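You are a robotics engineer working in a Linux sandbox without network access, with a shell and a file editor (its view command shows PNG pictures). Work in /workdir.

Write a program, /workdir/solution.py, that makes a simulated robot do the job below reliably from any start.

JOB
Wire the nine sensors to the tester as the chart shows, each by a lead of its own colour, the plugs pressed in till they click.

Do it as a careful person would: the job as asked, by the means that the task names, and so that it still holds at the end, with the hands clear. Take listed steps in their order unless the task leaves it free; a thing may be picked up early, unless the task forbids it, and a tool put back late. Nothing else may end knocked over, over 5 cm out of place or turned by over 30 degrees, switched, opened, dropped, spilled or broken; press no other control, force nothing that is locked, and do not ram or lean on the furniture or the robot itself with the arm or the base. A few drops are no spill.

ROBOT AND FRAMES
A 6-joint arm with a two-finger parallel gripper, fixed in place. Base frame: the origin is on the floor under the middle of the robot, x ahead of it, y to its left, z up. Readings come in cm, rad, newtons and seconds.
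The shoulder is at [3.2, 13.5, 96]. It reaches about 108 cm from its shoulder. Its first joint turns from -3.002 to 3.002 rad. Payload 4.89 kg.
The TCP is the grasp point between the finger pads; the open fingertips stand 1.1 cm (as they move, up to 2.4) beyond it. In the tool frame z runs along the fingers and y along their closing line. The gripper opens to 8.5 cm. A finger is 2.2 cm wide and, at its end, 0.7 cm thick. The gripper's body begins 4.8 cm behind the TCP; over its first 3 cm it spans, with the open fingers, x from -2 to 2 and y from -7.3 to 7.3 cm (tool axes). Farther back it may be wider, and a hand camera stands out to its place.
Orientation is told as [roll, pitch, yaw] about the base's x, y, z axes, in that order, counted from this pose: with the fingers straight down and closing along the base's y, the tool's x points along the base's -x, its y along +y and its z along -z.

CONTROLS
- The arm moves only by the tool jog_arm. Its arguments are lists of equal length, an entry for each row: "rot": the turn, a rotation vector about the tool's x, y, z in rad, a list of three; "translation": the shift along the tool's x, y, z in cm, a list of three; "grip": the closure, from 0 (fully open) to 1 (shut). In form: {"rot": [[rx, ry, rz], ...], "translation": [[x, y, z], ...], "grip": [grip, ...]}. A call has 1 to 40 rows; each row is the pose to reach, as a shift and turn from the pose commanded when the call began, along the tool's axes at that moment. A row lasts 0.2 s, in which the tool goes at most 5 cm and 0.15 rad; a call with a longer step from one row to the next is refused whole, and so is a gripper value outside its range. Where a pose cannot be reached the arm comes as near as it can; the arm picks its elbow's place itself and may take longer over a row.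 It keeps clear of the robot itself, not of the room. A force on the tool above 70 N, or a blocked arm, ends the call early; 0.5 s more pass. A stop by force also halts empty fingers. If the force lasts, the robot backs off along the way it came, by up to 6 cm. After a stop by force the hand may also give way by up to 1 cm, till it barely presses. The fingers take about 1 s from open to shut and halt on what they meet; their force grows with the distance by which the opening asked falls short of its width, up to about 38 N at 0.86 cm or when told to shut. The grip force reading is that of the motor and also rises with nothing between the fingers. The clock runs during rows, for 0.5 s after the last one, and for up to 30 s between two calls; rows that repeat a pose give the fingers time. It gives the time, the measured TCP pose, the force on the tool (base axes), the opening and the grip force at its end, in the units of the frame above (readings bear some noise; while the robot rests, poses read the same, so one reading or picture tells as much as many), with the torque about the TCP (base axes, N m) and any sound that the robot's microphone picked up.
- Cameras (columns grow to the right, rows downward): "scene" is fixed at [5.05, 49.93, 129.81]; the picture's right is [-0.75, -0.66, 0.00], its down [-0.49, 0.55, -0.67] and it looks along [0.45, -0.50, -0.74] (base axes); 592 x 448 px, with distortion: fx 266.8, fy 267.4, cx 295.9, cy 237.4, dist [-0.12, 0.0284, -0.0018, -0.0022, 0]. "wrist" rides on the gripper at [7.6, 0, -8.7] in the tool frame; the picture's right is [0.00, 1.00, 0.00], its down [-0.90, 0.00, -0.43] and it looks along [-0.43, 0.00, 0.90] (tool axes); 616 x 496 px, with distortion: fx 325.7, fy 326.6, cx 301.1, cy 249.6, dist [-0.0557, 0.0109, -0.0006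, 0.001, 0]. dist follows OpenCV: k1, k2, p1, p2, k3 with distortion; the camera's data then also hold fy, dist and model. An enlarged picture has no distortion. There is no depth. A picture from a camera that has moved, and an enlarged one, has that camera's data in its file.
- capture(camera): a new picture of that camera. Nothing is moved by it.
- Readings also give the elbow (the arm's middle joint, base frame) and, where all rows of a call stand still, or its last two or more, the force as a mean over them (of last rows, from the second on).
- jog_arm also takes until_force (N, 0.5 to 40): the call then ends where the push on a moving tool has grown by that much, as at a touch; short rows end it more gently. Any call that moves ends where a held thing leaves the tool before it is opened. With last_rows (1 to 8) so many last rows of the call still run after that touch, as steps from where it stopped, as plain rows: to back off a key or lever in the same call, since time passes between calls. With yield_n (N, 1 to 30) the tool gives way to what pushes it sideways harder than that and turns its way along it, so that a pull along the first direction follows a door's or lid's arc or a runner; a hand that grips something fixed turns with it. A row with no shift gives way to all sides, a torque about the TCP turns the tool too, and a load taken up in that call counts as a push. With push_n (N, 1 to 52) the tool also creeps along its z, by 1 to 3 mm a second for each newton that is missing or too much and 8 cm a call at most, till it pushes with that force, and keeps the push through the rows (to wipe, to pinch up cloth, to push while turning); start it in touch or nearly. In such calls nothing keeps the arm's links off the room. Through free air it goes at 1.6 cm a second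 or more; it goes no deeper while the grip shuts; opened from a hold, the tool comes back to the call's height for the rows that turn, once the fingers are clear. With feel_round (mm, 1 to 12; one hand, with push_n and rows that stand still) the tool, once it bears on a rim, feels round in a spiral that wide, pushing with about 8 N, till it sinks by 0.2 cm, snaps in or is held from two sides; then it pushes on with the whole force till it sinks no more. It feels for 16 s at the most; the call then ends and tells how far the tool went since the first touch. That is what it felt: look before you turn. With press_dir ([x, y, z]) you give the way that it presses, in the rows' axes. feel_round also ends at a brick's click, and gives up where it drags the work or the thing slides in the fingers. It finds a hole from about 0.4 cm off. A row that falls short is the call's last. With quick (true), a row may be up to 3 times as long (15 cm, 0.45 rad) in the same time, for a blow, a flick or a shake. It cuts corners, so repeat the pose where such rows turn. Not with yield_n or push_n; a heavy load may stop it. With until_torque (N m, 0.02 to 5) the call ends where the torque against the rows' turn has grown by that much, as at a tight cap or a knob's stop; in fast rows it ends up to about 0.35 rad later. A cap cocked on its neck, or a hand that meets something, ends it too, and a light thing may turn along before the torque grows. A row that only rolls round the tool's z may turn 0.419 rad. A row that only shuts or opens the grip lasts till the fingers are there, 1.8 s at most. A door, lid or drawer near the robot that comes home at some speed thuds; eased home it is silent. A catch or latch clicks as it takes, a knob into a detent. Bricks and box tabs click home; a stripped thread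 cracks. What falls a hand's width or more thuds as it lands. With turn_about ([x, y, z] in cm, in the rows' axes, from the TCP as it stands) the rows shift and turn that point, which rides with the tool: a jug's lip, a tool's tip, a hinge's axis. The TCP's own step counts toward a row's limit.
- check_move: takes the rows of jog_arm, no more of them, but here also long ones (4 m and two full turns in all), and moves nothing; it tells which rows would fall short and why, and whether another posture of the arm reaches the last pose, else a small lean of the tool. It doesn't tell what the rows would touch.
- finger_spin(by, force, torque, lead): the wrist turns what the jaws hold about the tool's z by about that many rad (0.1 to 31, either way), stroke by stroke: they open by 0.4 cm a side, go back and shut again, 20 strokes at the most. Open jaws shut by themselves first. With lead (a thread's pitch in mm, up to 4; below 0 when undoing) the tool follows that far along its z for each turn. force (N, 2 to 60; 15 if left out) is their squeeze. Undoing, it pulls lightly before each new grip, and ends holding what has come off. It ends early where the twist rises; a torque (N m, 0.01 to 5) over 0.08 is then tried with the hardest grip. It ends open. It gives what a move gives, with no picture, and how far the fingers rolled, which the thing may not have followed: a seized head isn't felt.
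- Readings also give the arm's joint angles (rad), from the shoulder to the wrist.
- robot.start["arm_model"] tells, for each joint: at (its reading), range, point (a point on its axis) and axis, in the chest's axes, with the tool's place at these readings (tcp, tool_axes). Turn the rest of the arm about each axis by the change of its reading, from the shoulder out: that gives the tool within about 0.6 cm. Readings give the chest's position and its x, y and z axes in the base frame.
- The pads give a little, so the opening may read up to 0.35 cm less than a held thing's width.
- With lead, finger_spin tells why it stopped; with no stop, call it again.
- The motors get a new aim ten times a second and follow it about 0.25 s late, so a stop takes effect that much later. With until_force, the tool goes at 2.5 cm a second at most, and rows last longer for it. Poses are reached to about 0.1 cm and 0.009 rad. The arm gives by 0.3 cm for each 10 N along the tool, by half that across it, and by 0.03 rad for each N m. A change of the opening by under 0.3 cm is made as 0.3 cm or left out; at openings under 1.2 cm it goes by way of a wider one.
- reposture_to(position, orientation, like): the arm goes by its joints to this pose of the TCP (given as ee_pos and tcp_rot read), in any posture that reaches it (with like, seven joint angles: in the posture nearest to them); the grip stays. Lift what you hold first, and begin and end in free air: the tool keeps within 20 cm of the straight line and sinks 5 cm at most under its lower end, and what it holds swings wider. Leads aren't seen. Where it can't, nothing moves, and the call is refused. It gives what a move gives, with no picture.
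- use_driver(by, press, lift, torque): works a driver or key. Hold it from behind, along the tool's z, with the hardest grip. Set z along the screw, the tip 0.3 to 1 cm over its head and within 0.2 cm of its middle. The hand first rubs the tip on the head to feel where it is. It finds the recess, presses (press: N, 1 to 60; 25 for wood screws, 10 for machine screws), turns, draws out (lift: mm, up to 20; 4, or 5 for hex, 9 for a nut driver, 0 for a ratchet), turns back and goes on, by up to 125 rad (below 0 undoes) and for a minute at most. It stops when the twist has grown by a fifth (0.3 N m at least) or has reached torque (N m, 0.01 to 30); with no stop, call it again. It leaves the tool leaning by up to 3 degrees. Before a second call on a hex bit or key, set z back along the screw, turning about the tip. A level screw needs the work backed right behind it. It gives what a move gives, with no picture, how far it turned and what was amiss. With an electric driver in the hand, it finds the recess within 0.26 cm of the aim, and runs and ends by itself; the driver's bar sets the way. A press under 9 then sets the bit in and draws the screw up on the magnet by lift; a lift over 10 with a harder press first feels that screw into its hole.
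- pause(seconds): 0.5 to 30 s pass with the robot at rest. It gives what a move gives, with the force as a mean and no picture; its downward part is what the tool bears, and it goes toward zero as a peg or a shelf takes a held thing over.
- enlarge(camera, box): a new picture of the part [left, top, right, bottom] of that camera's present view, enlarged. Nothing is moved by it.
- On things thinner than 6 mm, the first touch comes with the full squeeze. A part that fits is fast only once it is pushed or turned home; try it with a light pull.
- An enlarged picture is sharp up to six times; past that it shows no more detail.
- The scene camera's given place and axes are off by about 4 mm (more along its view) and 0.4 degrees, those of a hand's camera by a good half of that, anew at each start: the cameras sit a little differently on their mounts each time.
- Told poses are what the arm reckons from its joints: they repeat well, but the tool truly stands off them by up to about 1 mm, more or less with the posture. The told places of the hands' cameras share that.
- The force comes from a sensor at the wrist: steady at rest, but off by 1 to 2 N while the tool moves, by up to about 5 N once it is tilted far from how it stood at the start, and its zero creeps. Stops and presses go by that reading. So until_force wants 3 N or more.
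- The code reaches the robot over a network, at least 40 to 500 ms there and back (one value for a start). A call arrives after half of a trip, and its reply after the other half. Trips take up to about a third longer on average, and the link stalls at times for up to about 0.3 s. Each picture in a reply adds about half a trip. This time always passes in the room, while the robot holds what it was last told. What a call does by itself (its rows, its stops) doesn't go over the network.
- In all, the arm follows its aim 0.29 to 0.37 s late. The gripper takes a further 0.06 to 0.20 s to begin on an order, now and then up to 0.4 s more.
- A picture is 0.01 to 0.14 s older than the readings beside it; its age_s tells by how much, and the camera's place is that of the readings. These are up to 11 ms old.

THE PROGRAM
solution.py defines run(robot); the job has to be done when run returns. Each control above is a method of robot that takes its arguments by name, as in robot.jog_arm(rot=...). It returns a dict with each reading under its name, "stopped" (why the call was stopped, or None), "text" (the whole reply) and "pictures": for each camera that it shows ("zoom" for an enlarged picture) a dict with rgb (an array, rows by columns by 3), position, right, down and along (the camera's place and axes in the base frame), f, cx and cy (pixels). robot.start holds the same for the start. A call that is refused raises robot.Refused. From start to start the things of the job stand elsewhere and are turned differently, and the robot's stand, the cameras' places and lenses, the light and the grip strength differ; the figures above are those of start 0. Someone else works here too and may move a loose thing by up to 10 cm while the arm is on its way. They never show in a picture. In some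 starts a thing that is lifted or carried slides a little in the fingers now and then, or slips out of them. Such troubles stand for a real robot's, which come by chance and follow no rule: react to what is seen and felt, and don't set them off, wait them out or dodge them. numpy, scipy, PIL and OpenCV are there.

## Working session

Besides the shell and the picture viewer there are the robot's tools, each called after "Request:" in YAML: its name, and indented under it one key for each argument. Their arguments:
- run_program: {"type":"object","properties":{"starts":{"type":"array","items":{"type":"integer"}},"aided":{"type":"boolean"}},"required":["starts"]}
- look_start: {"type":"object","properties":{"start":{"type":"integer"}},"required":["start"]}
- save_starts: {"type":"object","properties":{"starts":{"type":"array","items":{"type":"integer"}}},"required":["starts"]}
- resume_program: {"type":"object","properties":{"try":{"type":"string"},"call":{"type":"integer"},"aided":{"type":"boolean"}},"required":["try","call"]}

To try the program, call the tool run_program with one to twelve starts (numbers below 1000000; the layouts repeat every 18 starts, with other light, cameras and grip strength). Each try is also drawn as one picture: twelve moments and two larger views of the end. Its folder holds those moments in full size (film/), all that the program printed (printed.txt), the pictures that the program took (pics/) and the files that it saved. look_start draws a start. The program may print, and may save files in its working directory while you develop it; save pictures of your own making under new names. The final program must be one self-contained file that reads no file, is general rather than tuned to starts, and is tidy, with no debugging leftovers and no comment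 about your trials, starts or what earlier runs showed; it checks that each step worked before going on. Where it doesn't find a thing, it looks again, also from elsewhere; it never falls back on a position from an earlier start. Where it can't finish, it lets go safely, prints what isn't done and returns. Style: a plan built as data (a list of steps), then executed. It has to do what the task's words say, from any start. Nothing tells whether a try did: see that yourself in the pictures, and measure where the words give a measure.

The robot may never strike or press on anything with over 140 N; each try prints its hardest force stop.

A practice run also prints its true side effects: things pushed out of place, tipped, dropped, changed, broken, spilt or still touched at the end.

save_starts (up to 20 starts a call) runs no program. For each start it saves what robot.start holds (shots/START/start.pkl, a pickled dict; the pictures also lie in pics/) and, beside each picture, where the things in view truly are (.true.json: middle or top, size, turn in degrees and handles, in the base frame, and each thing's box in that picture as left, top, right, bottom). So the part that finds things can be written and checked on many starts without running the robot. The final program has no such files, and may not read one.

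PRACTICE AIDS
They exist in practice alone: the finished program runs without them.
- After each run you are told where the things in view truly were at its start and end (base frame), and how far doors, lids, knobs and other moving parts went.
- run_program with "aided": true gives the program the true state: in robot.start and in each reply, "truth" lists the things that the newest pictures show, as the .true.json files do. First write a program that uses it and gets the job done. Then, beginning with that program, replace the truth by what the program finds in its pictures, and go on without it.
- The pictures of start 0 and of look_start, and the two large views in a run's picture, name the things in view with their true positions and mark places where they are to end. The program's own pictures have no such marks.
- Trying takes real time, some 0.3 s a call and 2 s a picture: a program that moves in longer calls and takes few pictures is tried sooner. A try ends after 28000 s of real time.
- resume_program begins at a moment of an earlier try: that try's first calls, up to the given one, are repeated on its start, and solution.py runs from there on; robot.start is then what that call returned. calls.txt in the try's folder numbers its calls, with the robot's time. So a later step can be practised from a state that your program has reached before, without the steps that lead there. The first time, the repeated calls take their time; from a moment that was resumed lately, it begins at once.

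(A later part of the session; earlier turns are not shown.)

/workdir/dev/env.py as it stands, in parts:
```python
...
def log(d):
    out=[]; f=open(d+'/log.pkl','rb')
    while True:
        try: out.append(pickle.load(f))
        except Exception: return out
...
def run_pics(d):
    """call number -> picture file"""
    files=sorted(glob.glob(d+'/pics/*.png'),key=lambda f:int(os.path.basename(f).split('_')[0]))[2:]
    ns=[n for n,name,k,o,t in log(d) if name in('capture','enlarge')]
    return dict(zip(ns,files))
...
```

```bash
cd /workdir && cat src/f_arm.py src/g_cell.py
```

```text
# ---------------------------------------------------------------- the arm

class Linkage:
    """Where the arm's wrist and elbow are for a pose of the tool, in the posture that it starts in."""

    def __init__(self, reading):
        model = reading["arm_model"]
        point = np.array(model["point"]) + reading["chest position"]
        side = np.array(model["axis"][1])
        self.base = point[0]
        self.wrist_offset = (point[5] - point[0]) @ side
        self.upper_arm = np.linalg.norm(np.cross(point[3] - point[1], side))
        self.forearm = np.linalg.norm(np.cross(point[4] - point[3], side))
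        self.wrist_link = abs((point[6] - point[5]) @ model["axis"][5])
        self.tool_link = abs((np.add(model["tcp"], reading["chest position"]) - point[5]) @ model["axis"][6])
        self.spin_limit = model["range"][6][1]

    def bearing(self, wrist):
        """The way the arm points when its wrist is at a place."""
        radius = np.linalg.norm((wrist - self.base)[:2])
        return yaw_of(wrist - self.base) - np.arcsin(min(self.wrist_offset / radius, 1.0))

    def solve(self, pose):
        """(points along the wrist and forearm, angle of the last joint), or None if out of reach."""
        position, axes = pose
        wrist = position - self.tool_link * axes[:, 2]
        side = np.cross(UP, heading(self.bearing(wrist)))
        if np.linalg.norm((wrist - self.base)[:2]) < self.wrist_offset + 14 or abs(side @ axes[:, 2]) > 0.95:
            return None
        back = unit(np.cross(side, axes[:, 2]))
        bend = wrist + self.wrist_link * back
        end = bend - self.wrist_offset * side
        span = np.linalg.norm(end - self.base)
        spin = -np.arctan2(back @ axes[:, 1], back @ axes[:, 0])
        if not 22 < span < self.upper_arm + self.forearm - 1.0 or abs(spin) > self.spin_limit - 0.12:
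            return None
        along = (end - self.base) / span
        share = (span ** 2 + self.upper_arm ** 2 - self.forearm ** 2) / (2 * span)
        elbow = self.base + share * along + np.sqrt(self.upper_arm ** 2 - share ** 2) * np.cross(along, side)
        return np.array([wrist, (wrist + bend) / 2, bend, (bend + end) / 2, end, (3 * end + elbow) / 4]), spin

    def angles(self, pose):
        """Yaw, pitch and roll, with the yaw counted on from the arm's bearing so that it never wraps."""
        roll, pitch, yaw = Rotation.from_matrix(pose[1] @ TOOL_DOWN).as_euler("xyz")
        middle = self.bearing(pose[0] - self.tool_link * pose[1][:, 2])
        return np.array([middle + wrap(yaw - middle), pitch, roll])

    def rows(self, poses, step=4.5, swing=0.13, eased=False):
        """Poses from just after the first through the others, at most step and swing apart.

        Eased rows change their speed slowly, so that a hanging lead does not swing."""
        states = [np.concatenate([pose[0], self.angles(pose)]) for pose in poses]
        rows = states[:1]
        for start, goal in zip(states, states[1:]):
            count = max(np.linalg.norm((goal - start)[:3]) / step, np.linalg.norm((goal - start)[3:]) / swing, 1)
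            rows += list(np.linspace(start, goal, int(np.ceil(count)) + 1)[1:])
        for span in (4, 5) if eased else ():
            padded = np.pad(rows, ((span - 1, span - 1), (0, 0)), "edge")
            rows = np.lib.stride_tricks.sliding_window_view(padded, span, axis=0).mean(-1)
        return [(row[:3], tool_axes(*row[3:])) for row in rows[1:]]


class Arm:
    """The robot's controls, in base-frame poses."""

    def __init__(self, robot):
        self.robot = robot
        self.linkage = Linkage(robot.start)
        self.mount = np.zeros(6)
        self.balance = white_balance(robot.start["pictures"]["wrist"]["rgb"])
        self.sounds = []
        self.note(robot.start)
        self.aim = self.pose
        self.opening = min(self.width, FULL_OPENING)

    def note(self, reading):
        self.reading = reading
        roll, pitch, yaw = reading["tcp_rot"]
        self.pose = np.array(reading["ee_pos"], float), tool_axes(yaw, pitch, roll)
        self.force = np.array(reading["ft_force"], float)
        self.width = reading["width"]
        if reading.get("heard"):
            self.sounds.append(str(reading["heard"]))

    def jog(self, poses, **options):
        """One call with a row for each pose. Tells whether it ran to its end."""
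        position, axes = self.aim
        grip = float(np.clip(1 - self.opening / FULL_OPENING, 0, 1))
        self.note(self.robot.jog_arm(rot=[turn_between(axes, r).tolist() for _, r in poses],
                                     translation=[((p - position) @ axes).tolist() for p, _ in poses],
                                     grip=[grip] * len(poses), **options))
        lag, twist = self.pose[0] - poses[-1][0], turn_between(poses[-1][1], self.pose[1])
        if self.reading["stopped"]:
            self.aim = self.pose
        elif np.linalg.norm(poses[-1][0] - position) > 3:
            self.aim = poses[-1][0] + np.clip(lag / 3, -0.2, 0.2), poses[-1][1] @ turn(np.clip(twist / 3, -0.008, 0.008))
        else:
            self.aim = poses[-1]
        return not self.reading["stopped"]

    def move(self, *goals, step=4.5, swing=0.13, eased=False, **options):
        """Go through the poses on straight lines. Tells whether it got to the last one."""
        poses = self.linkage.rows((self.aim, *goals), step, swing, eased)
        return all(self.jog(poses[k:k + 40], **options) for k in range(0, len(poses), 40))

    def shift(self, offset, **options):
        return self.move((self.aim[0] + offset, self.aim[1]), **options)

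    def set_opening(self, opening):
        self.opening = opening
        self.jog([self.aim])

    def look(self):
        return View(self.robot.capture(camera="wrist")["pictures"]["wrist"], self.mount, self.balance)

    def look_closely(self, point, size=200):
        """An enlarged wrist picture about a point."""
        start = self.robot.start
        roll, pitch, yaw = start["tcp_rot"]
        in_tool = (point - self.pose[0]) @ self.pose[1]
        middle = View(start["pictures"]["wrist"]).pixel(start["ee_pos"] + tool_axes(yaw, pitch, roll) @ in_tool)
        half = np.array([0.5, 0.4]) * size
        box = [int(edge) for edge in (*(middle - half), *(middle + half))]
        return View(self.robot.enlarge(camera="wrist", box=box)["pictures"]["zoom"], self.mount, self.balance)


# ---------------------------------------------------------------- what is where

CELL = 0.15            # the bench map's grain
ROW_BOX = {"sensor": np.array([[-2.5, -21.0, -7.0], [2.5, 21.0, -4.0]]),
           "tester": np.array([[-3.3, -20.0, -7.0], [3.3, 20.0, 0.0]])}
SENSORS_BOX = np.array([[-1.3, -17.3, -7.0], [1.3, 17.3, 0.0]])
ARCHES_BOX = np.array([[-1.0, -20.0, 0.0], [12.0, 20.0, 14.0]])     # where the cables of wired leads may stand
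LINK_RADII = np.array([5.8, 4.5, 5.8, 4.5, 5.8, 4.5])


def hand_spheres(opening):
    """The hand as spheres (x, y, z, radius) in the tool frame: its finger ends, and the rest."""
    ends, rest = [], []
    for side in (-1, 1):
        ends += [(x, side * (opening / 2 + 0.35), z, 0.35) for x in (-0.8, 0, 0.8) for z in (2.1, 1.3, 0.5)]
        ends += [(0, side * (opening / 2 + 0.7), z, 0.7) for z in (1.2, 0.3, -0.6)]
        rest += [(0, side * y, z, r) for y, z, r in ((opening / 2 + 1.6, -2.4, 1.5), (opening / 4 + 3.6, -4.6, 1.4),
                                                     (5.4, -7.0, 1.3), (1.8, -5.5, 2.0), (2.2, -8.0, 2.0))]
        rest += [(x, side * 0.9, z, 0.6) for x, z in ((-4.95, -8.45), (-4.95, -11.5), (8.4, -8.6), (7.0, -9.3))]
        rest += [(x, side * 1.5, -10.2, 1.0) for x in (-2.5, 2.5)]
    rest += [(0, 0, z, 3.9) for z in (-12.5, -15, -17.5, -20)] + [(8.2, 0, -10, 1.6), (5.3, 0, -11.3, 1.0)]
    return np.array(ends), np.array(rest)


def box_distance(points, box):
    out = np.maximum(box[0] - points, points - box[1])
    return np.linalg.norm(np.maximum(out, 0), axis=-1) + np.minimum(out.max(-1), 0)


@dataclass
class Lead:
    """A loose lead, seen from one plug. curl is how far its cable turns to the left."""
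    plug: Plug
    mate: Plug | None
    cable: np.ndarray
    curl: float

    @property
    def plugs(self):
        return [self.plug] + [self.mate] * (self.mate is not None)


class Bench:
    """The rack, the chart, the plugs that are in, and a map of the loose leads."""

    def __init__(self, linkage, rows, chart):
        self.linkage, self.rows, self.chart = linkage, rows, chart
        self.frame = rows["sensor"]
        self.seated = {}
        self.loose = []
        self.corner = np.array([-36.0, -66.0])
        back, left = np.meshgrid(np.arange(-36, 34, CELL), np.arange(-66, 66, CELL), indexing="ij")
        self.ground = self.place(back, left, 0.3)
        self.paint = np.zeros(back.shape, np.uint8)
        self.top = np.zeros(back.shape, np.uint8)

    def place(self, back, left, height):
        """The point that far behind and left of the middle sensor, and that high above the bench."""
        local = np.broadcast_arrays(back, left, height + BENCH_Z - self.frame.middle[2])
        return self.frame.middle + np.stack(local, -1) @ self.frame.axes.T

    def cells(self, points):
        index = np.round((self.frame.local(points)[..., :2] - self.corner) / CELL).astype(int)
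        return tuple(np.moveaxis(np.clip(index, 0, np.array(self.top.shape) - 1), -1, 0))

    def distance(self, points):
        """From each point to the nearest thing that stands on the bench."""
        sheet = (points - self.chart.origin) @ self.chart.axes
        gaps = [box_distance(row.local(points), ROW_BOX[kind]) for kind, row in self.rows.items()]
        gaps += [box_distance(self.frame.local(points), SENSORS_BOX), box_distance(sheet, CHART_BOX)]
        gaps += [box_distance(points - plug.centre, np.outer([-1.4, 2.2], UP)) - 0.8 for plug in self.seated.values()]
        return np.min(gaps, 0)

    def clearance(self, pose, opening, fingers=True, arches=False):
        """The least gap between the robot and the bench or what stands on it; negative if out of reach."""
        links = self.linkage.solve(pose)
        if links is None:
            return -99.0
        ends, rest = hand_spheres(opening)
        spheres = np.vstack([ends, rest]) if fingers else rest
        points = np.vstack([pose[0] + spheres[:, :3] @ pose[1].T, links[0]])
        gaps = np.minimum(self.distance(points), points[:, 2] - BENCH_Z)
        if arches and self.seated:
            gaps = np.minimum(gaps, box_distance(self.frame.local(points), ARCHES_BOX))
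        return float(np.min(gaps - np.concatenate([spheres[:, 3], LINK_RADII])))

    def in_sight(self, view, points):
        """Which points on the bench a view shows steeply, and not behind the fingers, rack or chart."""
        slope = (view.position - points) / (view.position - points)[..., 2:]
        seen = above_fingers(view, points) & (np.linalg.norm(slope, axis=-1) < 1.45)
        for height in (0, 3, 6, 9, 12) if self.seated else (0, 3, 6):
            back, left, _ = np.moveaxis(self.frame.local(points + height * slope), -1, 0)
            seen &= (back < -1.6) | (np.abs(left) > 18)
        sheet, eye = (points - self.chart.origin) @ self.chart.axes, (view.position - self.chart.origin) @ self.chart.axes
        across = eye[0] + (sheet[..., 0] - eye[0]) * eye[2] / np.maximum(eye[2] - sheet[..., 2], 1e-3)
        return seen & ((sheet[..., 2] > 0) | (np.abs(across) > CHART_BOX[1, 0]))

    def update(self, view):
        """Replace what is known of the part of the bench that a view shows."""
        seen = self.in_sight(view, self.ground)
        pixels = view.pixel(self.ground[seen])
        green = np.zeros_like(self.top)
        green[seen] = sample(view.tint("green"), pixels) > 0.3
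        known = cv2.findNonZero(self.top | cv2.morphologyEx(green, cv2.MORPH_OPEN, disc(5)))
        if known is not None:
            cv2.fillConvexPoly(self.top, cv2.convexHull(known), 1)
        red, yellow, blue = (sample(view.tint(colour), pixels) for colour in COLOURS)
        # A thin red cable blurs into the green and then looks brownish.
        self.paint[seen] = np.select([red > np.maximum(yellow - 0.4, -0.12), yellow > 0.25, blue > 0.1], [1, 2, 3])
        fresh = lying_plugs(view, self.in_sight)
        self.loose = fresh + [old for old in self.loose
                              if not self.in_sight(view, np.array([old.tip, old.tail])).all()
                              and all(np.linalg.norm(old.centre - new.centre) > 1.2 for new in fresh)]

    def trace(self, plug):
        """Follow a loose plug's cable on the map."""
        paint = cv2.GaussianBlur(np.float32(self.paint == COLOURS.index(plug.colour) + 1), (0, 0), 1.2)
        kin = [other for other in self.loose if other.colour == plug.colour and other is not plug]
        bends = np.linspace(-0.7, 0.7, 15)
        points, yaw, curl = [plug.tail], yaw_of(-plug.way), 0.0
        while len(points) < 2.2 * CABLE:
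            for other in kin if len(points) > 1.5 * CABLE else ():
                if np.linalg.norm(other.tail - points[-1]) < 1.2:
                    return Lead(plug, other, np.array(points), curl)
            ahead = points[-1] + np.array([np.outer([0.4, 0.8, 1.2], heading(yaw + bend)) for bend in bends])
            score = paint[self.cells(ahead)].mean(1) * (1 - 0.6 * bends ** 2)
            if score.max() < 0.08:
                break
            yaw, curl = yaw + bends[score.argmax()], curl + bends[score.argmax()]
            points.append(points[-1] + 0.5 * heading(yaw))
        return Lead(plug, None, np.array(points), curl)

    def without(self, lead):
        """The map's paint with a lead taken away."""
        paint = self.paint.copy()
        for points, width in [(lead.cable, 1.3)] + [([plug.tail, plug.tip], 3.0) for plug in lead.plugs]:
            line = np.int32(self.cells(np.array(points))[::-1]).T
            cv2.polylines(paint, [line.copy()], False, 0, int(width / CELL))
        return paint

    def take(self, lead):
        self.paint = self.without(lead)
        self.loose = [plug for plug in self.loose if all(plug is not end for end in lead.plugs)]

    def room(self, paint):
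        """For each cell, the distance to the nearest lead or edge."""
        return cv2.distanceTransform(np.uint8((self.top > 0) & (paint == 0)), cv2.DIST_L2, 5) * CELL

    def route(self, start, goal, opening):
        """Poses that lead from start to goal well clear of everything."""
        ways = [[goal]]
        for inward, rise in itertools.product((1.0, 0.85), (0, 5, 10, 16, 24)):
            level = max(start[0][2], goal[0][2]) + rise
            ways.append([(np.array([*(inward * p[:2]), level]), axes) for p, axes in (start, goal)] + [goal])
        for arches in (True, False):
            ends = [min(2.5, *(self.clearance(pose, opening, arches=a) for pose in (start, goal))) for a in (False, arches)]
            for way in ways:
                if all(self.clearance(pose, opening, arches=a) >= max(wanted, -20) - 0.15
                       for pose in self.linkage.rows([start, *way], 3, 0.2) for a, wanted in zip((False, arches), ends)):
                    return way
        raise Trouble("no free way for the arm")
```

```bash
cd /workdir && cat src/h_choose.py src/i_job.py
```

```text
# ---------------------------------------------------------------- choosing poses

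CAMERA = np.array([7.6, 0.0, -8.7])
SIGHT = unit([-0.12, 0.0, 1.0])      # the middle of the wrist picture's part that the fingers leave free
GRASP_OPENING = 2.6
LEANS = np.radians([60, 55, 50, 45, 40])
HANG = 26.3                          # from a held plug's centre down to the tip of the hanging one
LOOP = 6.0                           # and how far behind the upright hand it hangs


def viewpoint(target, distance, yaw, pitch=0.1):
    axes = tool_axes(yaw, pitch)
    return target - axes @ (CAMERA + distance * SIGHT), axes


def grasp_pose(plug, lean):
    """The hand leans back over the cable, so that a quarter turn about the fingers sets the plug upright."""
    dip = np.arcsin(-plug.way[2])
    axes = tool_axes(yaw_of(-plug.way), min(lean - dip, LEANS[0]))
    corner = plug.centre - 0.3 * plug.way - 0.48 * unit(UP - plug.way * plug.way[2])
    corner[2] = max(corner[2], BENCH_Z + 0.22)
    return corner - axes @ FINGER_CORNER, axes


def upright_pose(held, tip, yaw):
    """The pose that sets a held plug upright with its tip at a place; the cable leaves toward yaw."""
    axes = tool_axes(yaw, held.lean - np.pi / 2)
    return tip - axes @ held.tip, axes


def choose_lean(bench, plug, leans=LEANS):
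    """(cost, lean) of the best way to grasp a loose plug, or None."""
    others = [other for other in bench.loose if np.linalg.norm(other.centre - plug.centre) > 1.0]
    spheres = np.vstack(hand_spheres(GRASP_OPENING))
    options = []
    for lean in leans:
        position, axes = grasp_pose(plug, lean)
        gap = min(bench.clearance((position + rise * UP, axes), GRASP_OPENING, fingers=False) for rise in (0, 4, 8))
        points = position + spheres[:, :3] @ axes.T
        if gap > 0.6 and np.min(bench.distance(points) - spheres[:, 3]) > 0.1:
            crowd = [box_distance((points - o.centre) @ o.axes, [-HALF_BODY, HALF_BODY]) - spheres[:, 3] for o in others]
            squeeze = max(0.0, 0.2 - np.min(crowd, initial=1.0))
            options.append((8 * (LEANS[0] - lean) + 2 * max(0.0, 1.4 - gap) + 25 * squeeze, lean))
    return min(options, default=None)


def choose_yaw(bench, held, socket, wish):
    """(cost, yaw) for pressing a held plug into a socket, with the cable leaving toward wish if it can."""
    arches = np.reshape([plug.tail + 1.2 * UP for plug in bench.seated.values()], (-1, 3))
    spheres = np.vstack(hand_spheres(GRASP_OPENING))
    options = []
    for yaw in bench.frame.yaw + np.radians(np.arange(-180, 180, 15)):
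        position, axes = upright_pose(held, socket - PIN * UP, yaw)
        gap = min(bench.clearance((position + rise * UP, axes), GRASP_OPENING, fingers=False) for rise in (0, 8))
        if gap > 0.4:
            points = position + spheres[:, :3] @ axes.T
            near = (np.linalg.norm(arches[:, None] - points, axis=2) - spheres[:, 3]).min(1)
            cost = abs(wrap(yaw - wish)) + np.sum(np.maximum(0, 2.0 - near)) * 0.5 + max(0.0, 2.0 - gap)
            options.append((cost, yaw))
    return min(options, default=None)


def choose_lane(bench, sensor, room, curl):
    """(cost, direction) from a sensor toward where its lead's free plug is to lie.

    The cable's curl should keep it off the sensors, and the lane is best on the tester socket's side."""
    options = []
    for side, slant in itertools.product((-1, 1), (26, 30, 34, 38, 42, 46)):
        way = heading(bench.frame.yaw + side * np.radians(90 + slant))
        track = room[bench.cells(bench.frame.socket(sensor) + np.outer(np.arange(14, 29), way))]
        cost = np.mean(np.maximum(0, 5.0 - track) ** 2) + 0.05 * abs(slant - 34)
        options.append((cost + 4 * (side * curl > 0) + 3 * (side * (sensor - bench.chart.wiring[sensor]) < 0), way))
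    return min(options, key=lambda option: option[0])


def choose_lead(bench, sensors):
    """The lead, sensor and lane that are best done next, or None."""
    options = []
    for plug in bench.loose:
        mine = [sensor for sensor in sensors if ROW_COLOURS["sensor"][sensor] == plug.colour]
        if not mine or (grasp := choose_lean(bench, plug)) is None:
            continue
        lead = bench.trace(plug)
        room = bench.room(bench.without(lead))
        back, left, _ = bench.frame.local(lead.cable).T
        in_the_way = np.mean((back < -5) & (back > -20) & (np.abs(left) < 30))
        crossed = np.sum(~np.isin(bench.paint[bench.cells(lead.cable)], (0, COLOURS.index(plug.colour) + 1)))
        for sensor in mine:
            cost, lane = choose_lane(bench, sensor, room, lead.curl)
            cost += grasp[0] + 3 * (lead.mate is None) + 3 * min(crossed, 2) - 4 * in_the_way
            options.append((cost, lead, sensor, lane))
    return min(options, key=lambda option: option[0]) if options else None


# ---------------------------------------------------------------- the job

class Job:
    def __init__(self, robot):
        self.arm = Arm(robot)
        self.linkage = self.arm.linkage
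        self.bench = None
        self.held = None

    def travel(self, goal, **options):
        arm = self.arm
        if not arm.move(*self.bench.route(arm.aim, goal, max(arm.opening, arm.width)), **options):
            raise Trouble(f"a move ended early: {arm.reading['stopped']}")

    def look_at(self, target, distance, yaw):
        """Look down at a place on the bench and bring the map up to date."""
        poses = [viewpoint(target, distance + more, y, pitch)
                 for more in (0, 6) for y in (yaw, yaw_of(target)) for pitch in (0.1, -0.15, -0.4)]
        pose = next((p for p in poses if self.bench.clearance(p, self.arm.opening) > 3), None)
        if pose is None:
            raise Trouble("no place to look from")
        self.travel(pose)
        view = self.arm.look()
        self.bench.update(view)
        return view

    def survey(self):
        arm = self.arm
        centre = work_centre(View(arm.robot.start["pictures"]["scene"]))
        arm.move(viewpoint(centre + 6 * UP, 42, yaw_of(centre), 0))
        views = [arm.look()]
        rows = find_rows(views[0])
        row = rows["sensor"]
        back, left, _ = row.axes.T
        for target, distance, yaw, pitch in ((row.middle + 3 * back - 6 * left, 29, -1.0, 0.0),
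                                             (row.middle + 22 * back + 5 * UP, 42, 0.0, -0.6),
                                             (row.middle + 3 * back + 6 * left, 29, 1.0, 0.0)):
            arm.move(viewpoint(target, distance, row.yaw + yaw, pitch))
            views.append(arm.look())
        self.bench = bench = Bench(self.linkage, rows, read_chart(views[2], rows["tester"]))
        for back, left in ((0, 31), (-12, 0), (0, -31)):
            self.travel(viewpoint(bench.place(back, left, 0), 46, row.yaw, 0.0))
            views.append(arm.look())
        rows, arm.mount = adjust(views, rows)
        self.bench = bench = Bench(self.linkage, rows, read_chart(views[2], rows["tester"]))
        for view in views[:1] + views[4:]:
            bench.update(view)
        say("survey", [sum(p.colour == c for p in bench.loose) for c in COLOURS])

    def measure(self, colour, place, yaw):
        """Look at a place from two sides and give the loose plugs of a colour there."""
        arm, bench, views = self.arm, self.bench, []
        for swivel, pitch in ((0.5, 0.4), (-0.5, 0.4)):
            poses = [viewpoint(place, distance, yaw + swivel, pitch) for distance in (30, 34, 38)]
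            self.travel(max(poses, key=lambda pose: min(2, bench.clearance(pose, arm.opening, arches=True))))
            views.append(arm.look())
        return plugs_in_space(views, colour, BENCH_Z + np.array([0.7, 1.1, 1.5, 1.9]), (0, 0.25, 0.5, 0.75),
                              lambda places: (bench.distance(places) > 0.4) & (np.linalg.norm(places - place, axis=1) < 16))

    def pick(self, plug, leans=LEANS):
        arm, bench = self.arm, self.bench
        arm.opening = GRASP_OPENING
        for _ in range(3):
            grasp = choose_lean(bench, plug, leans)
            if grasp is None:
                raise Trouble("the hand cannot get at the plug")
            position, axes = grasp_pose(plug, grasp[1])
            if np.linalg.norm(arm.aim[0] - position) > 6:
                self.travel((position + 10 * UP, axes))
            arm.move((position + 2.5 * UP, axes), step=3)
            seen, match = fit_plug([arm.look()], plug, FLAT_SLACK)
            say("pick", plug.colour, bench.frame.local(seen.centre), "moved", seen.centre - plug.centre, seen.way - plug.way, "match", match, "lean", np.degrees(grasp[1]), grasp[0])
            if match < 0.5:
                raise Trouble("the plug is not where it was")
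            settled, plug = np.linalg.norm(seen.tip - plug.tip) < 0.5, seen
            if settled:
                break
        pose = grasp_pose(plug, grasp[1])
        arm.move((pose[0] + 1.6 * UP, pose[1]), pose, until_force=6)
        arm.set_opening(0.0)
        if not 1.15 < arm.width < 1.6:
            raise Trouble("the fingers did not close on a plug")
        self.held = plug.seen_from(arm.pose)
        self.inspect()

    def inspect(self):
        """Measure how the plug sits in the fingers."""
        arm = self.arm
        if not 1.15 < arm.width < 1.6:
            raise Trouble("the fingers do not hold a plug")
        view = arm.look_closely(arm.pose[0] + arm.pose[1] @ [-0.4, 0, 2.6], 240)
        self.held = gripped_plug(view, arm.pose, self.held) or self.held
        return view

    def lay(self, lane, socket):
        """Lift the lead clear, trail its free plug along the lane, and bring the held one over a socket."""
        arm, bench = self.arm, self.bench
        choice = choose_yaw(bench, self.held, socket, bench.frame.yaw + 1.83 * np.sign(lane @ bench.frame.axes[:, 1]))
        if choice is None:
            raise Trouble("no room for the hand at the socket")
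        yaw = self.linkage.angles(upright_pose(self.held, socket, choice[1]))[0]

        def hanging(place, height, wish):
            middle = self.linkage.bearing(place - LOOP * heading(wish))
            wish = np.clip(wish, middle - 2.8, middle + 2.8)
            centre = np.array([*place[:2], BENCH_Z + height]) - LOOP * heading(wish)
            return centre - tool_axes(wish) @ self.held.centre, tool_axes(wish)

        start = self.linkage.angles(arm.aim)[0]
        here = self.held.carried(arm.pose).centre + (LOOP + 1) * heading(start)
        back, left, _ = bench.frame.local(here)
        touchdown = socket + 28 * lane
        lift = [(arm.aim[0] + 8 * UP, arm.aim[1]), hanging(here, HANG + 4, start)]
        way = [hanging(bench.place(min(back, -11), left, 0), HANG + 4, start), hanging(touchdown, HANG + 4, yaw)]
        down = [hanging(touchdown, HANG + 1, yaw), hanging(touchdown - 4 * lane, HANG - 4, yaw), hanging(socket + 12 * lane, 15, yaw)]
        last = [upright_pose(self.held, socket + 5 * UP, yaw), upright_pose(self.held, socket + 1.2 * UP, yaw)]
        say("  lay", np.degrees(yaw_of(lane)), "yaw", np.degrees(yaw), choice[0], "clear", min(bench.clearance(p, 1.4) for p in self.linkage.rows(lift + way + down + last[:-1])))
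        if not (arm.move(*lift, step=3, eased=True) and arm.move(*way, eased=True) and arm.move(*down, step=2, eased=True)
                and arm.move(*last, until_force=6)):
            raise Trouble(f"a move ended early: {arm.reading['stopped']}")
        return yaw

    def carry(self, anchor, socket):
        """Bring the second plug of a lead over the sensors to its socket."""
        arm, bench = self.arm, self.bench
        start = self.linkage.angles(arm.aim)[0]
        choice = choose_yaw(bench, self.held, socket, yaw_of(anchor - socket))
        if choice is None:
            raise Trouble("no room for the hand at the socket")
        yaw = choice[1]
        here = self.held.carried(arm.pose).centre
        over = here + 0.5 * (anchor - here)
        way = [(arm.aim[0] + 3 * UP, arm.aim[1]), upright_pose(self.held, np.array([*over[:2], socket[2] + 12]), (start + self.linkage.angles(upright_pose(self.held, socket, yaw))[0]) / 2),
               upright_pose(self.held, socket + 12 * UP, yaw), upright_pose(self.held, socket + 1.2 * UP, yaw)]
        say("  carry yaw", np.degrees(yaw), choice[0], "clear", min(bench.clearance(p, 1.4) for p in self.linkage.rows(way[:-1])))
        if not arm.move(*way, until_force=8):
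            raise Trouble(f"a move ended early: {arm.reading['stopped']}")
        return yaw

    def press(self, kind, index, yaw):
        arm, bench = self.arm, self.bench
        socket = bench.rows[kind].socket(index)

        def offset():
            return self.held.carried(arm.pose).tip - socket

        arm.sounds.clear()
        for miss in (0, 0, 0.25, -0.25):
            view = self.inspect()
            pixel = eye_pixel(view, socket, kind, self.held.colour)
            arm.move(upright_pose(self.held, socket + 0.4 * UP + miss * heading(yaw), yaw))
            zero = arm.force
            aim = arm.aim[0] - offset() + miss * heading(yaw)
            arm.move((aim + 0.2 * UP, arm.aim[1]), (aim - 1.3 * UP, arm.aim[1]), step=0.25, until_force=10)
            say("  touch", offset(), arm.force - zero, arm.sounds, "eye", None if pixel is None else view.at_height(pixel, socket[2]) - socket)
            for extra in (1.2, 2.0):
                if not arm.sounds and offset()[2] < -0.22:
                    arm.move((aim - (PIN + extra) * UP, arm.aim[1]), step=0.25, until_force=35)
                    say("  push", offset(), arm.force - zero, arm.sounds)
            if arm.sounds:
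                break
            self.inspect()
            arm.move((aim + 1.2 * UP, arm.aim[1]), step=1)
        else:
            raise Trouble("no click")
        bench.seated[kind, index] = self.held.carried(arm.pose)
        self.held = None
        arm.move((aim - PIN * UP, arm.aim[1]))
        arm.set_opening(2.3)
        out = arm.aim[0] - 4 * arm.aim[1][:, 2]
        if not arm.move((out, arm.aim[1]), (out + 10 * UP, arm.aim[1]), until_force=5):
            say("  RETREAT stopped")

    def wire(self):
        bench = self.bench
        cost, lead, sensor, lane = choose_lead(bench, [s for s in range(9) if ("sensor", s) not in bench.seated])
        plug = lead.plug
        index = bench.chart.wiring[sensor]
        side = np.sign(lane @ bench.frame.axes[:, 1])
        say("WIRE", sensor + 1, ROW_LABELS["tester"][index], "cost", cost, "curl", lead.curl, "side", side, len(lead.cable) / 2, lead.mate is not None)
        try:
            self.pick(plug)
        except Trouble as trouble:
            say("TROUBLE", trouble)
            self.arm.set_opening(GRASP_OPENING)
            self.arm.shift(8 * UP)
            self.look_at(plug.centre, 36, bench.frame.yaw)
            return
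        bench.take(lead)
        anchor = bench.rows["sensor"].socket(sensor)
        self.press("sensor", sensor, self.lay(lane, anchor))
        place = anchor + 20.5 * lane - 6 * UP
        mate = min(self.measure(plug.colour, place, yaw_of(-lane)), key=lambda p: np.linalg.norm(p.centre - place))
        say("  MATE along", (mate.centre - anchor) @ lane, "front", (mate.centre - anchor) @ np.cross(UP, lane) * side, "z", mate.centre[2],
            "turn front", side * np.degrees(wrap(yaw_of(mate.way) - yaw_of(lane))), "dip", np.degrees(np.arcsin(-mate.way[2])), "roll", np.degrees(np.arcsin(mate.axes[2, 1])))
        self.pick(mate, LEANS[LEANS - np.arcsin(-mate.way[2]) < 0.88])
        self.press("tester", index, self.carry(anchor, bench.rows["tester"].socket(index)))
        self.look_at(bench.place(-6, 0, 0), 44, bench.frame.yaw)
        snap(bench.place(3, 0, 7))
```

```bash
cd /workdir && cat dev/build.sh dev/log.py dev/say.py dev/tail.py dev/env.py dev/mont.py; ls runs runs/011_start3 runs/011_start3/pics | head -120
```

```text
cd /workdir; cat src/*.py dev/log.py dev/say.py dev/${1:-tail}.py > solution.py; python3 dev/lint.py


import pickle as _pickle, time as _time
np.set_printoptions(precision=2, suppress=True, linewidth=200)
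class Logged:
    def __init__(s, robot):
        s.r = robot; s.start = robot.start; s.Refused = robot.Refused; s.n = 0
        s.f = open('log.pkl', 'wb'); s.t0 = _time.time(); s.dump('start', {}, robot.start)
    def dump(s, name, k, o):
        o = dict(o)
        o['pictures'] = {c: {a: (b if a != 'rgb' else None) for a, b in p.items()} for c, p in (o.get('pictures') or {}).items()}
        _pickle.dump((s.n, name, k, o, _time.time() - s.t0), s.f); s.f.flush()
    def __getattr__(s, name):
        def call(**k):
            o = getattr(s.r, name)(**k); s.n += 1; s.dump(name, k, o); return o
        return call
_R = [None]
_J = [None]
def say(*a):
    r = _R[0]
    with open('say.txt', 'a') as f:
        print('%4d %5.0f %5.0f' % (r.n, _J[0].arm.reading['clock'], _time.time() - r.t0), *[round(float(x), 2) if isinstance(x, (float, np.floating)) else x for x in a], file=f)
def snap(point, size=130):
    v = View(_R[0].start['pictures']['scene'])
    h = np.array([0.5, 0.4]) * size; m = np.clip(v.pixel(point), h + 1, np.array([591, 447]) - h)
    return _R[0].enlarge(camera='scene', box=[int(e) for e in (*(m - h), *(m + h))])
def run(robot):
    import traceback
    robot = _R[0] = Logged(robot)
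    job = _J[0] = Job(robot)
    try:
        job.survey()
        for _ in range(12):
            if len(job.bench.seated) == 18: break
            job.wire()
            if _time.time() - robot.t0 > 2400: break
    except Exception:
        say(traceback.format_exc()[-400:])
        job.arm.look()
        snap(job.arm.pose[0])
import pickle,time,glob,json,sys,os
exec(''.join(open(f).read() for f in sorted(glob.glob('/workdir/src/*.py'))))
np.set_printoptions(precision=2,suppress=True,linewidth=200)
sys.path.insert(0,'/workdir/dev')
from mont import mont
def pic(f):
    p=json.load(open(f[:-4]+'.json')); p['rgb']=cv2.imread(f)[...,::-1].copy(); return p
def log(d):
    out=[]; f=open(d+'/log.pkl','rb')
    while True:
        try: out.append(pickle.load(f))
        except Exception: return out
def wrists(d,mount=np.zeros(6)):
    P=[pic(f) for f in sorted(glob.glob(d+'/pics/*_wrist.png'))]
    b=white_balance(P[0]['rgb']); return [View(p,mount,b) for p in P[1:]]
def bgr(v): return np.ascontiguousarray(np.clip(v.rgb,0,255).astype(np.uint8)[...,::-1])
def ip(p): return tuple(int(round(x)) for x in p)
def drawplug(im,v,p,col=(255,255,255),k=1):
    C=np.array(list(itertools.product((-1,1),repeat=3)))*HALF_BODY
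    q=v.pixel(p.centre+C@p.axes.T)*k+(k-1)/2
    for i in range(8):
        for b in (1,2,4):
            if not i&b: cv2.line(im,ip(q[i]),ip(q[i|b]),col,1,cv2.LINE_AA)
    cv2.line(im,ip(v.pixel(p.centre)*k),ip(v.pixel(p.tip)*k),(255,0,255),1)
say=print
def offline_bench(k):
    V=wrists(f'/workdir/runs/006_start{k}')
    rows,mount=adjust(V,find_rows(V[0]))
    st=pickle.load(open(f'/workdir/shots/{k}/start.pkl','rb'))
    b=Bench(Linkage(st),rows,read_chart(V[4],rows['tester']))
    for v in V[:1]+V[5:]: b.update(v)
    return b,V
def run_pics(d):
    """call number -> picture file"""
    files=sorted(glob.glob(d+'/pics/*.png'),key=lambda f:int(os.path.basename(f).split('_')[0]))[2:]
    ns=[n for n,name,k,o,t in log(d) if name in('capture','enlarge')]
    return dict(zip(ns,files))
def run_cal(d):
    f=d+'/cal.pkl'
    f='/workdir/tmp/cal_'+os.path.basename(d)+'.pkl'
    if not os.path.exists(f):
        P=[pic(x) for x in list(run_pics(d).values())[:7]]; b=white_balance(pic(d+'/pics/000_wrist.png')['rgb'])
        V=[View(p,np.zeros(6),b) for p in P]
        rows,mount=adjust(V,find_rows(V[0])); pickle.dump(({k:(r.middle,r.yaw) for k,r in rows.items()},mount,b),open(f,'wb'))
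    rows,mount,b=pickle.load(open(f,'rb')); return {k:Row(*r) for k,r in rows.items()},mount,b
def pose_of(o):
    r,p,y=o['tcp_rot']; return np.array(o['ee_pos'],float),tool_axes(y,p,r)
def inhand_set(dirs):
    out=[]
    for d in dirs:
        F=run_pics(d); rows,mount,b=run_cal(d)
        for n,name,k,o,t in log(d):
            if 'ee_pos' in o: pose=pose_of(o); w=o['width']; pitch=o['tcp_rot'][1]
            if name=='enlarge' and k['camera']=='wrist' and 1.2<w<1.6:
                c=pose[0]+pose[1]@[-0.5,0,2.3]
                T=[x for x in o['truth'] if 'plug' in x['name'] and np.linalg.norm(x['centre']-c)<1.5]
                if T: out.append(dict(f=F[n],view=View(pic(F[n]),mount,b),pose=pose,colour=T[0]['name'].split()[0],centre=(T[0]['centre']-pose[0])@pose[1],tilt=T[0]['tilt'],pitch=np.degrees(pitch)))
    return out
def draw_map(b):
    im=np.array([[40,40,40],[0,0,255],[0,255,255],[255,80,0]],np.uint8)[b.paint]; im[(b.top>0)&(b.paint==0)]=(60,110,60)
    for p in b.loose:
        L=b.trace(p); line=np.int32(b.cells(L.cable)[::-1]).T.copy()
        cv2.polylines(im,[line],False,(255,255,255) if L.mate else (255,0,255),1)
        cv2.line(im,ip(b.cells(p.tail)[::-1]),ip(b.cells(p.tip)[::-1]),(0,0,0) if choose_lean(b,p) else (255,0,255),2)
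    return im[::-1,::-1]
import sys, cv2, numpy as np
def mont(files,out,cols=3,w=616,h=496):
    ims=[]
    for f in files:
        im=cv2.imread(f) if isinstance(f,str) else f
        s=min(w/im.shape[1],h/im.shape[0])
        im=cv2.resize(im,None,fx=s,fy=s,interpolation=cv2.INTER_AREA if s<1 else cv2.INTER_CUBIC)
        c=np.zeros((h,w,3),np.uint8); c[:min(h,im.shape[0]),:min(w,im.shape[1])]=im[:h,:w]
        if isinstance(f,str): cv2.putText(c,f.split('/')[-1][:-4],(5,16),0,0.5,(255,0,255),1)
        ims.append(c)
    while len(ims)%cols: ims.append(np.zeros((h,w,3),np.uint8))
    cv2.imwrite(out,np.vstack([np.hstack(ims[i:i+cols]) for i in range(0,len(ims),cols)]))
if __name__=='__main__':
    cols=int(sys.argv[1]); w=int(sys.argv[2])
    mont(sys.argv[3:],'/workdir/tmp/m.png',cols,w,int(w*496/616))
runs:
002_start1
003_start0
004_start0
005_start0
006_start0
006_start1
006_start2
006_start3
006_start4
006_start5
006_start6
006_start7
006_start8
007_start0
007_start1
007_start3
007_start4
008_start3
009_start0
009_start1
009_start3
009_start4
010_start0
010_start1
010_start3
010_start4
011_start0
011_start1
011_start3
011_start4

runs/011_start3:
calls.txt
film
film.png
log.pkl
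pics
printed.txt
say.txt
solution.py

runs/011_start3/pics:
000_scene.json
000_scene.png
000_wrist.json
000_wrist.png
002_wrist.json
002_wrist.png
005_wrist.json
005_wrist.png
007_wrist.json
007_wrist.png
010_wrist.json
010_wrist.png
012_wrist.json
012_wrist.png
015_wrist.json
015_wrist.png
017_wrist.json
017_wrist.png
021_wrist.json
021_wrist.png
025_zoom.json
025_zoom.png
033_zoom.json
033_zoom.png
036_zoom.json
036_zoom.png
039_zoom.json
039_zoom.png
050_wrist.json
050_wrist.png
052_wrist.json
052_wrist.png
056_wrist.json
056_wrist.png
060_zoom.json
060_zoom.png
063_zoom.json
063_zoom.png
072_wrist.json
072_wrist.png
073_zoom.json
073_zoom.png
077_wrist.json
077_wrist.png
080_zoom.json
080_zoom.png
087_zoom.json
087_zoom.png
097_wrist.json
097_wrist.png
100_wrist.json
100_wrist.png
103_wrist.json
103_wrist.png
106_zoom.json
106_zoom.png
109_zoom.json
109_zoom.png
118_wrist.json
118_wrist.png
119_zoom.json
119_zoom.png
123_wrist.json
123_wrist.png
126_zoom.json
126_zoom.png
132_zoom.json
132_zoom.png
141_wrist.json
141_wrist.png
144_wrist.json
144_wrist.png
147_wrist.json
147_wrist.png
150_zoom.json
150_zoom.png
153_zoom.json
```

```bash
cd /workdir && tail -n 22 runs/011_start3/say.txt; echo; tail -n 45 runs/011_start4/say.txt | cut -c1-200; python3 - <<'E'
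exec(open('dev/env.py').read())
for s in (0,1,3,4):
    d=f'runs/011_start{s}'
    for n,name,k,o,t in log(d):
        st=o.get('stopped')
        if st and ('70' in st or 'block' in st): print(s,n,name,st,o['ee_pos'],o['ft_force'],len(k['rot']))
E
```

```text
 145   387   514   touch [ 0.01  0.02 -0.17] [-0.1 -0.5 -0.1] [] eye None
 146   387   516   held (array([-0.3 ,  0.02,  2.56]), 55.2) 0.97
 148   389   525   held (array([-0.29,  0.03,  2.55]), 55.0) 0.99
 150   392   540   touch [ 0.08  0.01 -0.16] [-0.6 -0.2 -0.3] [] eye [-0.08  0.04  0.  ]
 151   392   542   held None 0.85
 153   395   551   held (array([-0.27,  0.03,  2.59]), 55.1) 0.95
 155   398   564   touch [-0.04  0.28 -0.15] [-0.3  0.3  0.1] [] eye None
 156   398   566   held (array([-0.24,  0.04,  2.47]), 54.8) 0.86
 158   401   577   held (array([-0.29,  0.02,  2.55]), 55.1) 0.96
 160   404   589   touch [ 0.04 -0.2  -0.11] [ 0.1 -0.2  1. ] [] eye None
 161   404   592   held (array([-0.34,  0.03,  2.56]), 55.5) 0.9
 162   407   599 Traceback (most recent call last):
  File "solution.py", line 1218, in run
    job.wire()
    ~~~~~~~~^^
  File "solution.py", line 1173, in wire
    self.press("sensor", sensor, self.lay(lane, anchor))
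    ~~~~~~~~~~^^^^^^^^^^^^^^^^^^^^^^^^^^^^^^^^^^^^^^^^^^
  File "solution.py", line 1147, in press
    raise Trouble("no click")
<run_path>.Trouble: no click


 129   298   403   held (array([-0.62, -0.04,  2.59]), 58.8) 1.0
 129   298   403   carry yaw -105.02 0.32 clear 4.17
 131   319   444   held (array([-0.62, -0.01,  2.61]), 58.9) 0.99
 133   322   450   touch [ 0.02  0.01 -0.89] [-0.3  0.  -6.5] ['snap'] eye [ 0.01 -0.08  0.  ]
 139   336   462 WIRE 8 E cost -1.16 curl -3.2 side 1.0 27.5 True
 142   342   467 pick yellow [-17.42  23.66  -5.9 ] moved [0.06 0.07 0.01] [ 0. -0.  0.] match 1.0 lean 60.0 0.0
 145   346   470   held (array([-0.54,  0.03,  2.54]), 58.9) 0.99
 145   346   470   lay 123.98 yaw 104.98 0.0 clear 3.98
 150   364   506   held (array([-0.54, -0.01,  2.56]), 58.8) 0.99
 152   368   512   touch [ 0.07  0.03 -0.78] [ 1.   0.7 -3.6] [] eye [0.04 0.08 0.  ]
 153   370   515   push [ 0.08  0.02 -1.  ] [ 1.   6.5 22.9] ['snap']
 160   387   528   fits [(array([64.4 ,  9.22, 75.58]), np.float64(1.0))]
 160   387   528   MATE along 20.51 front -0.5 z 75.58 turn front 18.32 dip 31.16 roll -6.56
 163   391   533 pick yellow [-11.03   5.36  -5.07] moved [ 0.02  0.08 -0.04] [ 0.01  0.   -0.  ] match 1.0 lean 60.0 0.31
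 166   395   542   held (array([-1.29, -0.02,  2.8 ]), 34.9) 1.0
 166   395   542   carry yaw -0.02 3.77 clear 3.98
 168   415   587   held None 0.85
 170   418   599   touch [ 0.02  0.02 -0.35] [ 0.3 -1.5  0. ] [] eye None
 171   421   608   push [ 0.04  0.02 -0.57] [-4.   0.4 27.5] []
 172   422   614   push [ 0.04  0.02 -0.56] [-5.8 -1.5 42.8] []
 173   422   616   held None 0.85
 175   425   627   held None 0.85
 177   429   641   touch [ 0.02  0.02 -0.39] [-0.6  0.8  0. ] [] eye None
 178   432   651   push [-0.07 -0.01 -0.58] [-5.4  2.3 28.4] []
 179   433   657   push [-0.07 -0.02 -0.57] [-5.7  3.  43.9] []
 180   433   659   held None 0.85
 182   436   671   held None 0.85
 184   440   683   touch [ 0.21  0.01 -0.07] [0.2 0.5 1.6] [] eye None
 185   440   685   held None 0.85
 187   442   693   held None 0.85
 189   445   705   touch [-0.28  0.02 -0.38] [-1.  -0.1 -0.3] [] eye None
 190   448   716   push [-0.3   0.02 -0.6 ] [-1.8  0.3 26.7] []
 191   449   724   push [-0.3   0.02 -0.59] [-5.1  1.6 41.8] []
 192   449   725   held None 0.85
 193   452   735 call last):
  File "solution.py", line 1218, in run
    job.wire()
    ~~~~~~~~^^
  File "solution.py", line 1179, in wire
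    self.press("tester", index, self.carry(anchor, bench.rows["tester"].socket(index)))
    ~~~~~~~~~~^^^^^^^^^^^^^^^^^^^^^^^^^^^^^^^^^^^^^^^^^^^^^^^^^^^^^^^^^^^^^^^^^^^^^^^^^
  File "solution.py", line 1147, in press
    raise Trouble("no click")
<run_path>.Trouble: no click

1 54 jog_arm stopped in row 3: the force on the tool passed its limit at 70 N (the readings are from after the stop); the commanded pose is now the measured one [58.23, -3.58, 76.14] [-2.9, -0.7, 0.3] 3
4 104 jog_arm stopped in row 3: the force on the tool passed its limit at 70 N (the readings are from after the stop); the commanded pose is now the measured one [65.44, 20.78, 76.08] [-2.4, -0.7, 5.5] 3
```

View /workdir/runs/011_start1/film.png

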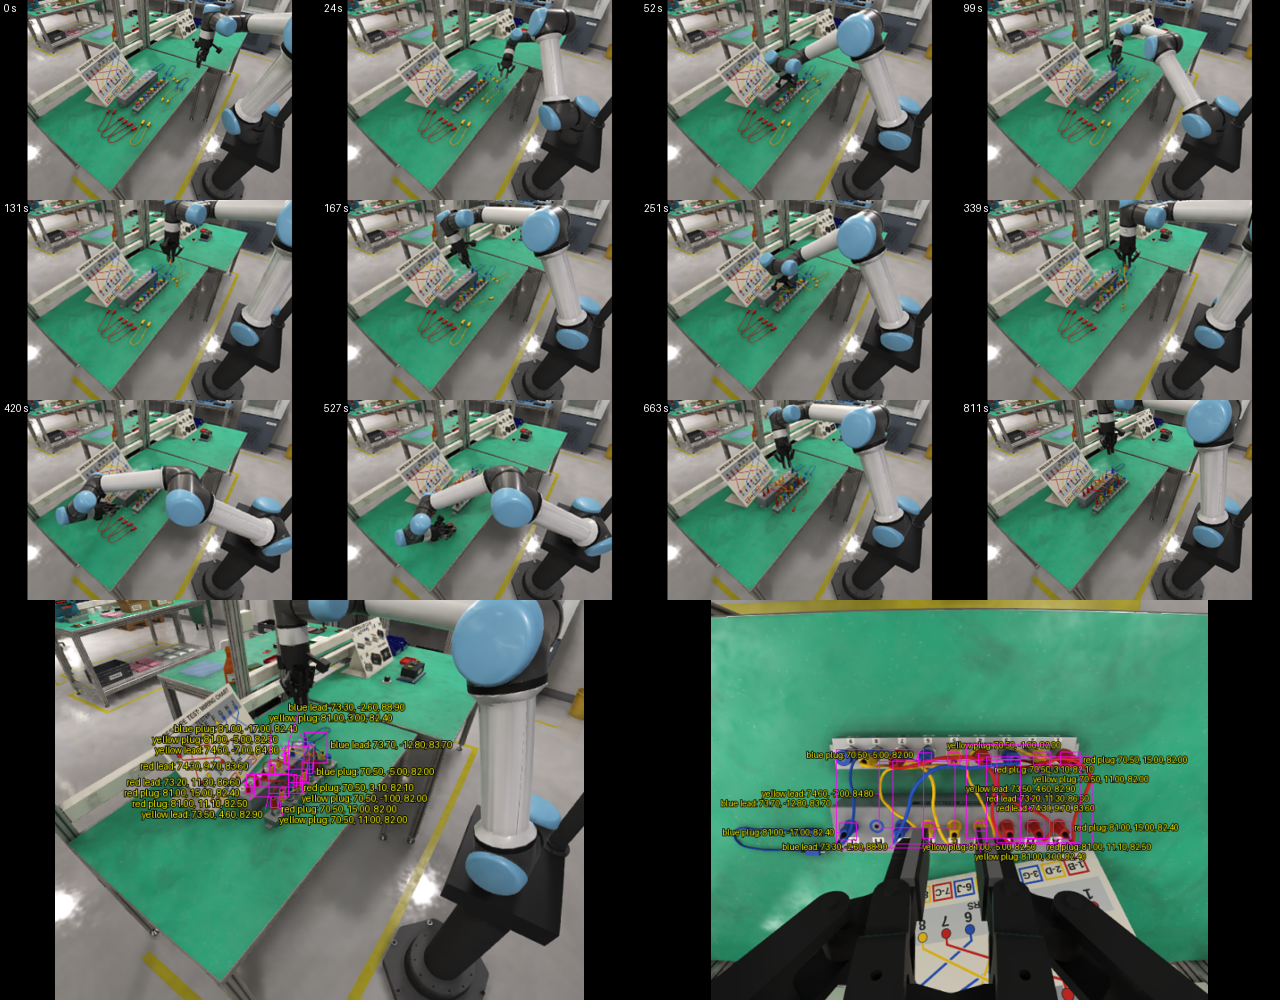

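```bash
cd /workdir && grep -n -B3 -A3 -E "^ +5[0-6] " runs/011_start1/say.txt | cut -c1-200 | head -20; grep -E "^ +(9[89]|10[0-7]) " runs/011_start4/say.txt | cut -c1-200; python3 - <<'E'
exec(open('dev/env.py').read())
for s,c in ((1,54),(4,104)):
    d=f'runs/011_start{s}'
    for n,name,k,o,t in log(d):
        if c-2<=n<=c+1 and 'ee_pos' in o: print(s,n,name,np.array(k['translation'])[-3:].round(2).tolist(),k.get('until_force'),k['grip'][-1],o['ee_pos'],o['tcp_rot'],o['ft_force'],o['width'],o['clock'],(o['stopped'] or '')[:60])
    F=run_pics(d); print({n:f[-14:] for n,f in F.items() if c-8<n<c+4})
E
cat runs/011_start1/printed.txt | head -20 | cut -c1-300
```

```text
14-  43    99   116   held (array([-0.83,  0.  ,  2.42]), 47.4) 0.98
15-  45   102   120   touch [-0.01  0.04 -0.55] [-0.1 -0.3 -0.5] [] eye [-0.   -0.07  0.  ]
16-  46   105   123   push [-0.02  0.04 -1.05] [-4.7  0.7 24.7] ['snap']
17:  52   115   132 WIRE 2 D cost -3.99 curl 3.1 side -1.0 28.0 True
18:  55   122   137 pick yellow [-12.53  -0.78  -5.95] moved [0.01 0.01 0.01] [0. 0. 0.] match 1.0 lean 60.0 0.0
19-  58   126   140   held (array([-0.51, -0.03,  2.34]), 59.4) 0.99
20-  58   126   140   lay -124.0 yaw -105.0 0.0 clear 6.59
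21-  63   144   173   held (array([-0.5 , -0.03,  2.34]), 59.2) 0.98
 102   238   313 WIRE 7 C cost -2.46 curl -3.1 side 1.0 27.5 True
 105   246   318 pick red [-10.47  15.1   -5.9 ] moved [0.1  0.05 0.01] [ 0.02 -0.    0.  ] match 0.88 lean 60.0 0.0
1 53 jog_arm [[10.8, -2.64, 14.36], [10.36, -2.62, 18.73], [9.92, -2.61, 23.11]] None 0.6941176470588235 [58.23, -3.61, 81.35] [-0.003, 1.046, -1.473] [-2.6, -0.7, -0.9] 2.6 120.7 
1 54 jog_arm [[-2.11, -0.01, 1.21], [-4.22, -0.01, 2.43], [-6.33, -0.02, 3.64]] None 0.6941176470588235 [58.23, -3.58, 76.14] [-0.009, 1.054, -1.475] [-2.9, -0.7, 0.3] 2.56 122.1 stopped in row 3: the force on the tool passed its limit at 
{51: '/065_wrist.png', 52: 's/066_zoom.png', 55: '/070_wrist.png'}
4 103 jog_arm [[8.5, 16.87, 14.07], [8.06, 16.88, 18.45], [7.62, 16.89, 22.83]] None 0.6941176470588235 [65.34, 20.73, 81.08] [0.002, 1.051, 1.3] [-0.6, 0.0, 1.7] 2.57 243.6 
4 104 jog_arm [[-2.11, -0.0, 1.21], [-4.22, -0.01, 2.42], [-6.33, -0.01, 3.64]] None 0.6941176470588235 [65.44, 20.78, 76.08] [0.004, 1.085, 1.301] [-2.4, -0.7, 5.5] 2.59 245.5 stopped in row 3: the force on the tool passed its limit at 
{101: '/126_wrist.png', 102: 's/127_zoom.png', 105: '/130_wrist.png'}
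```

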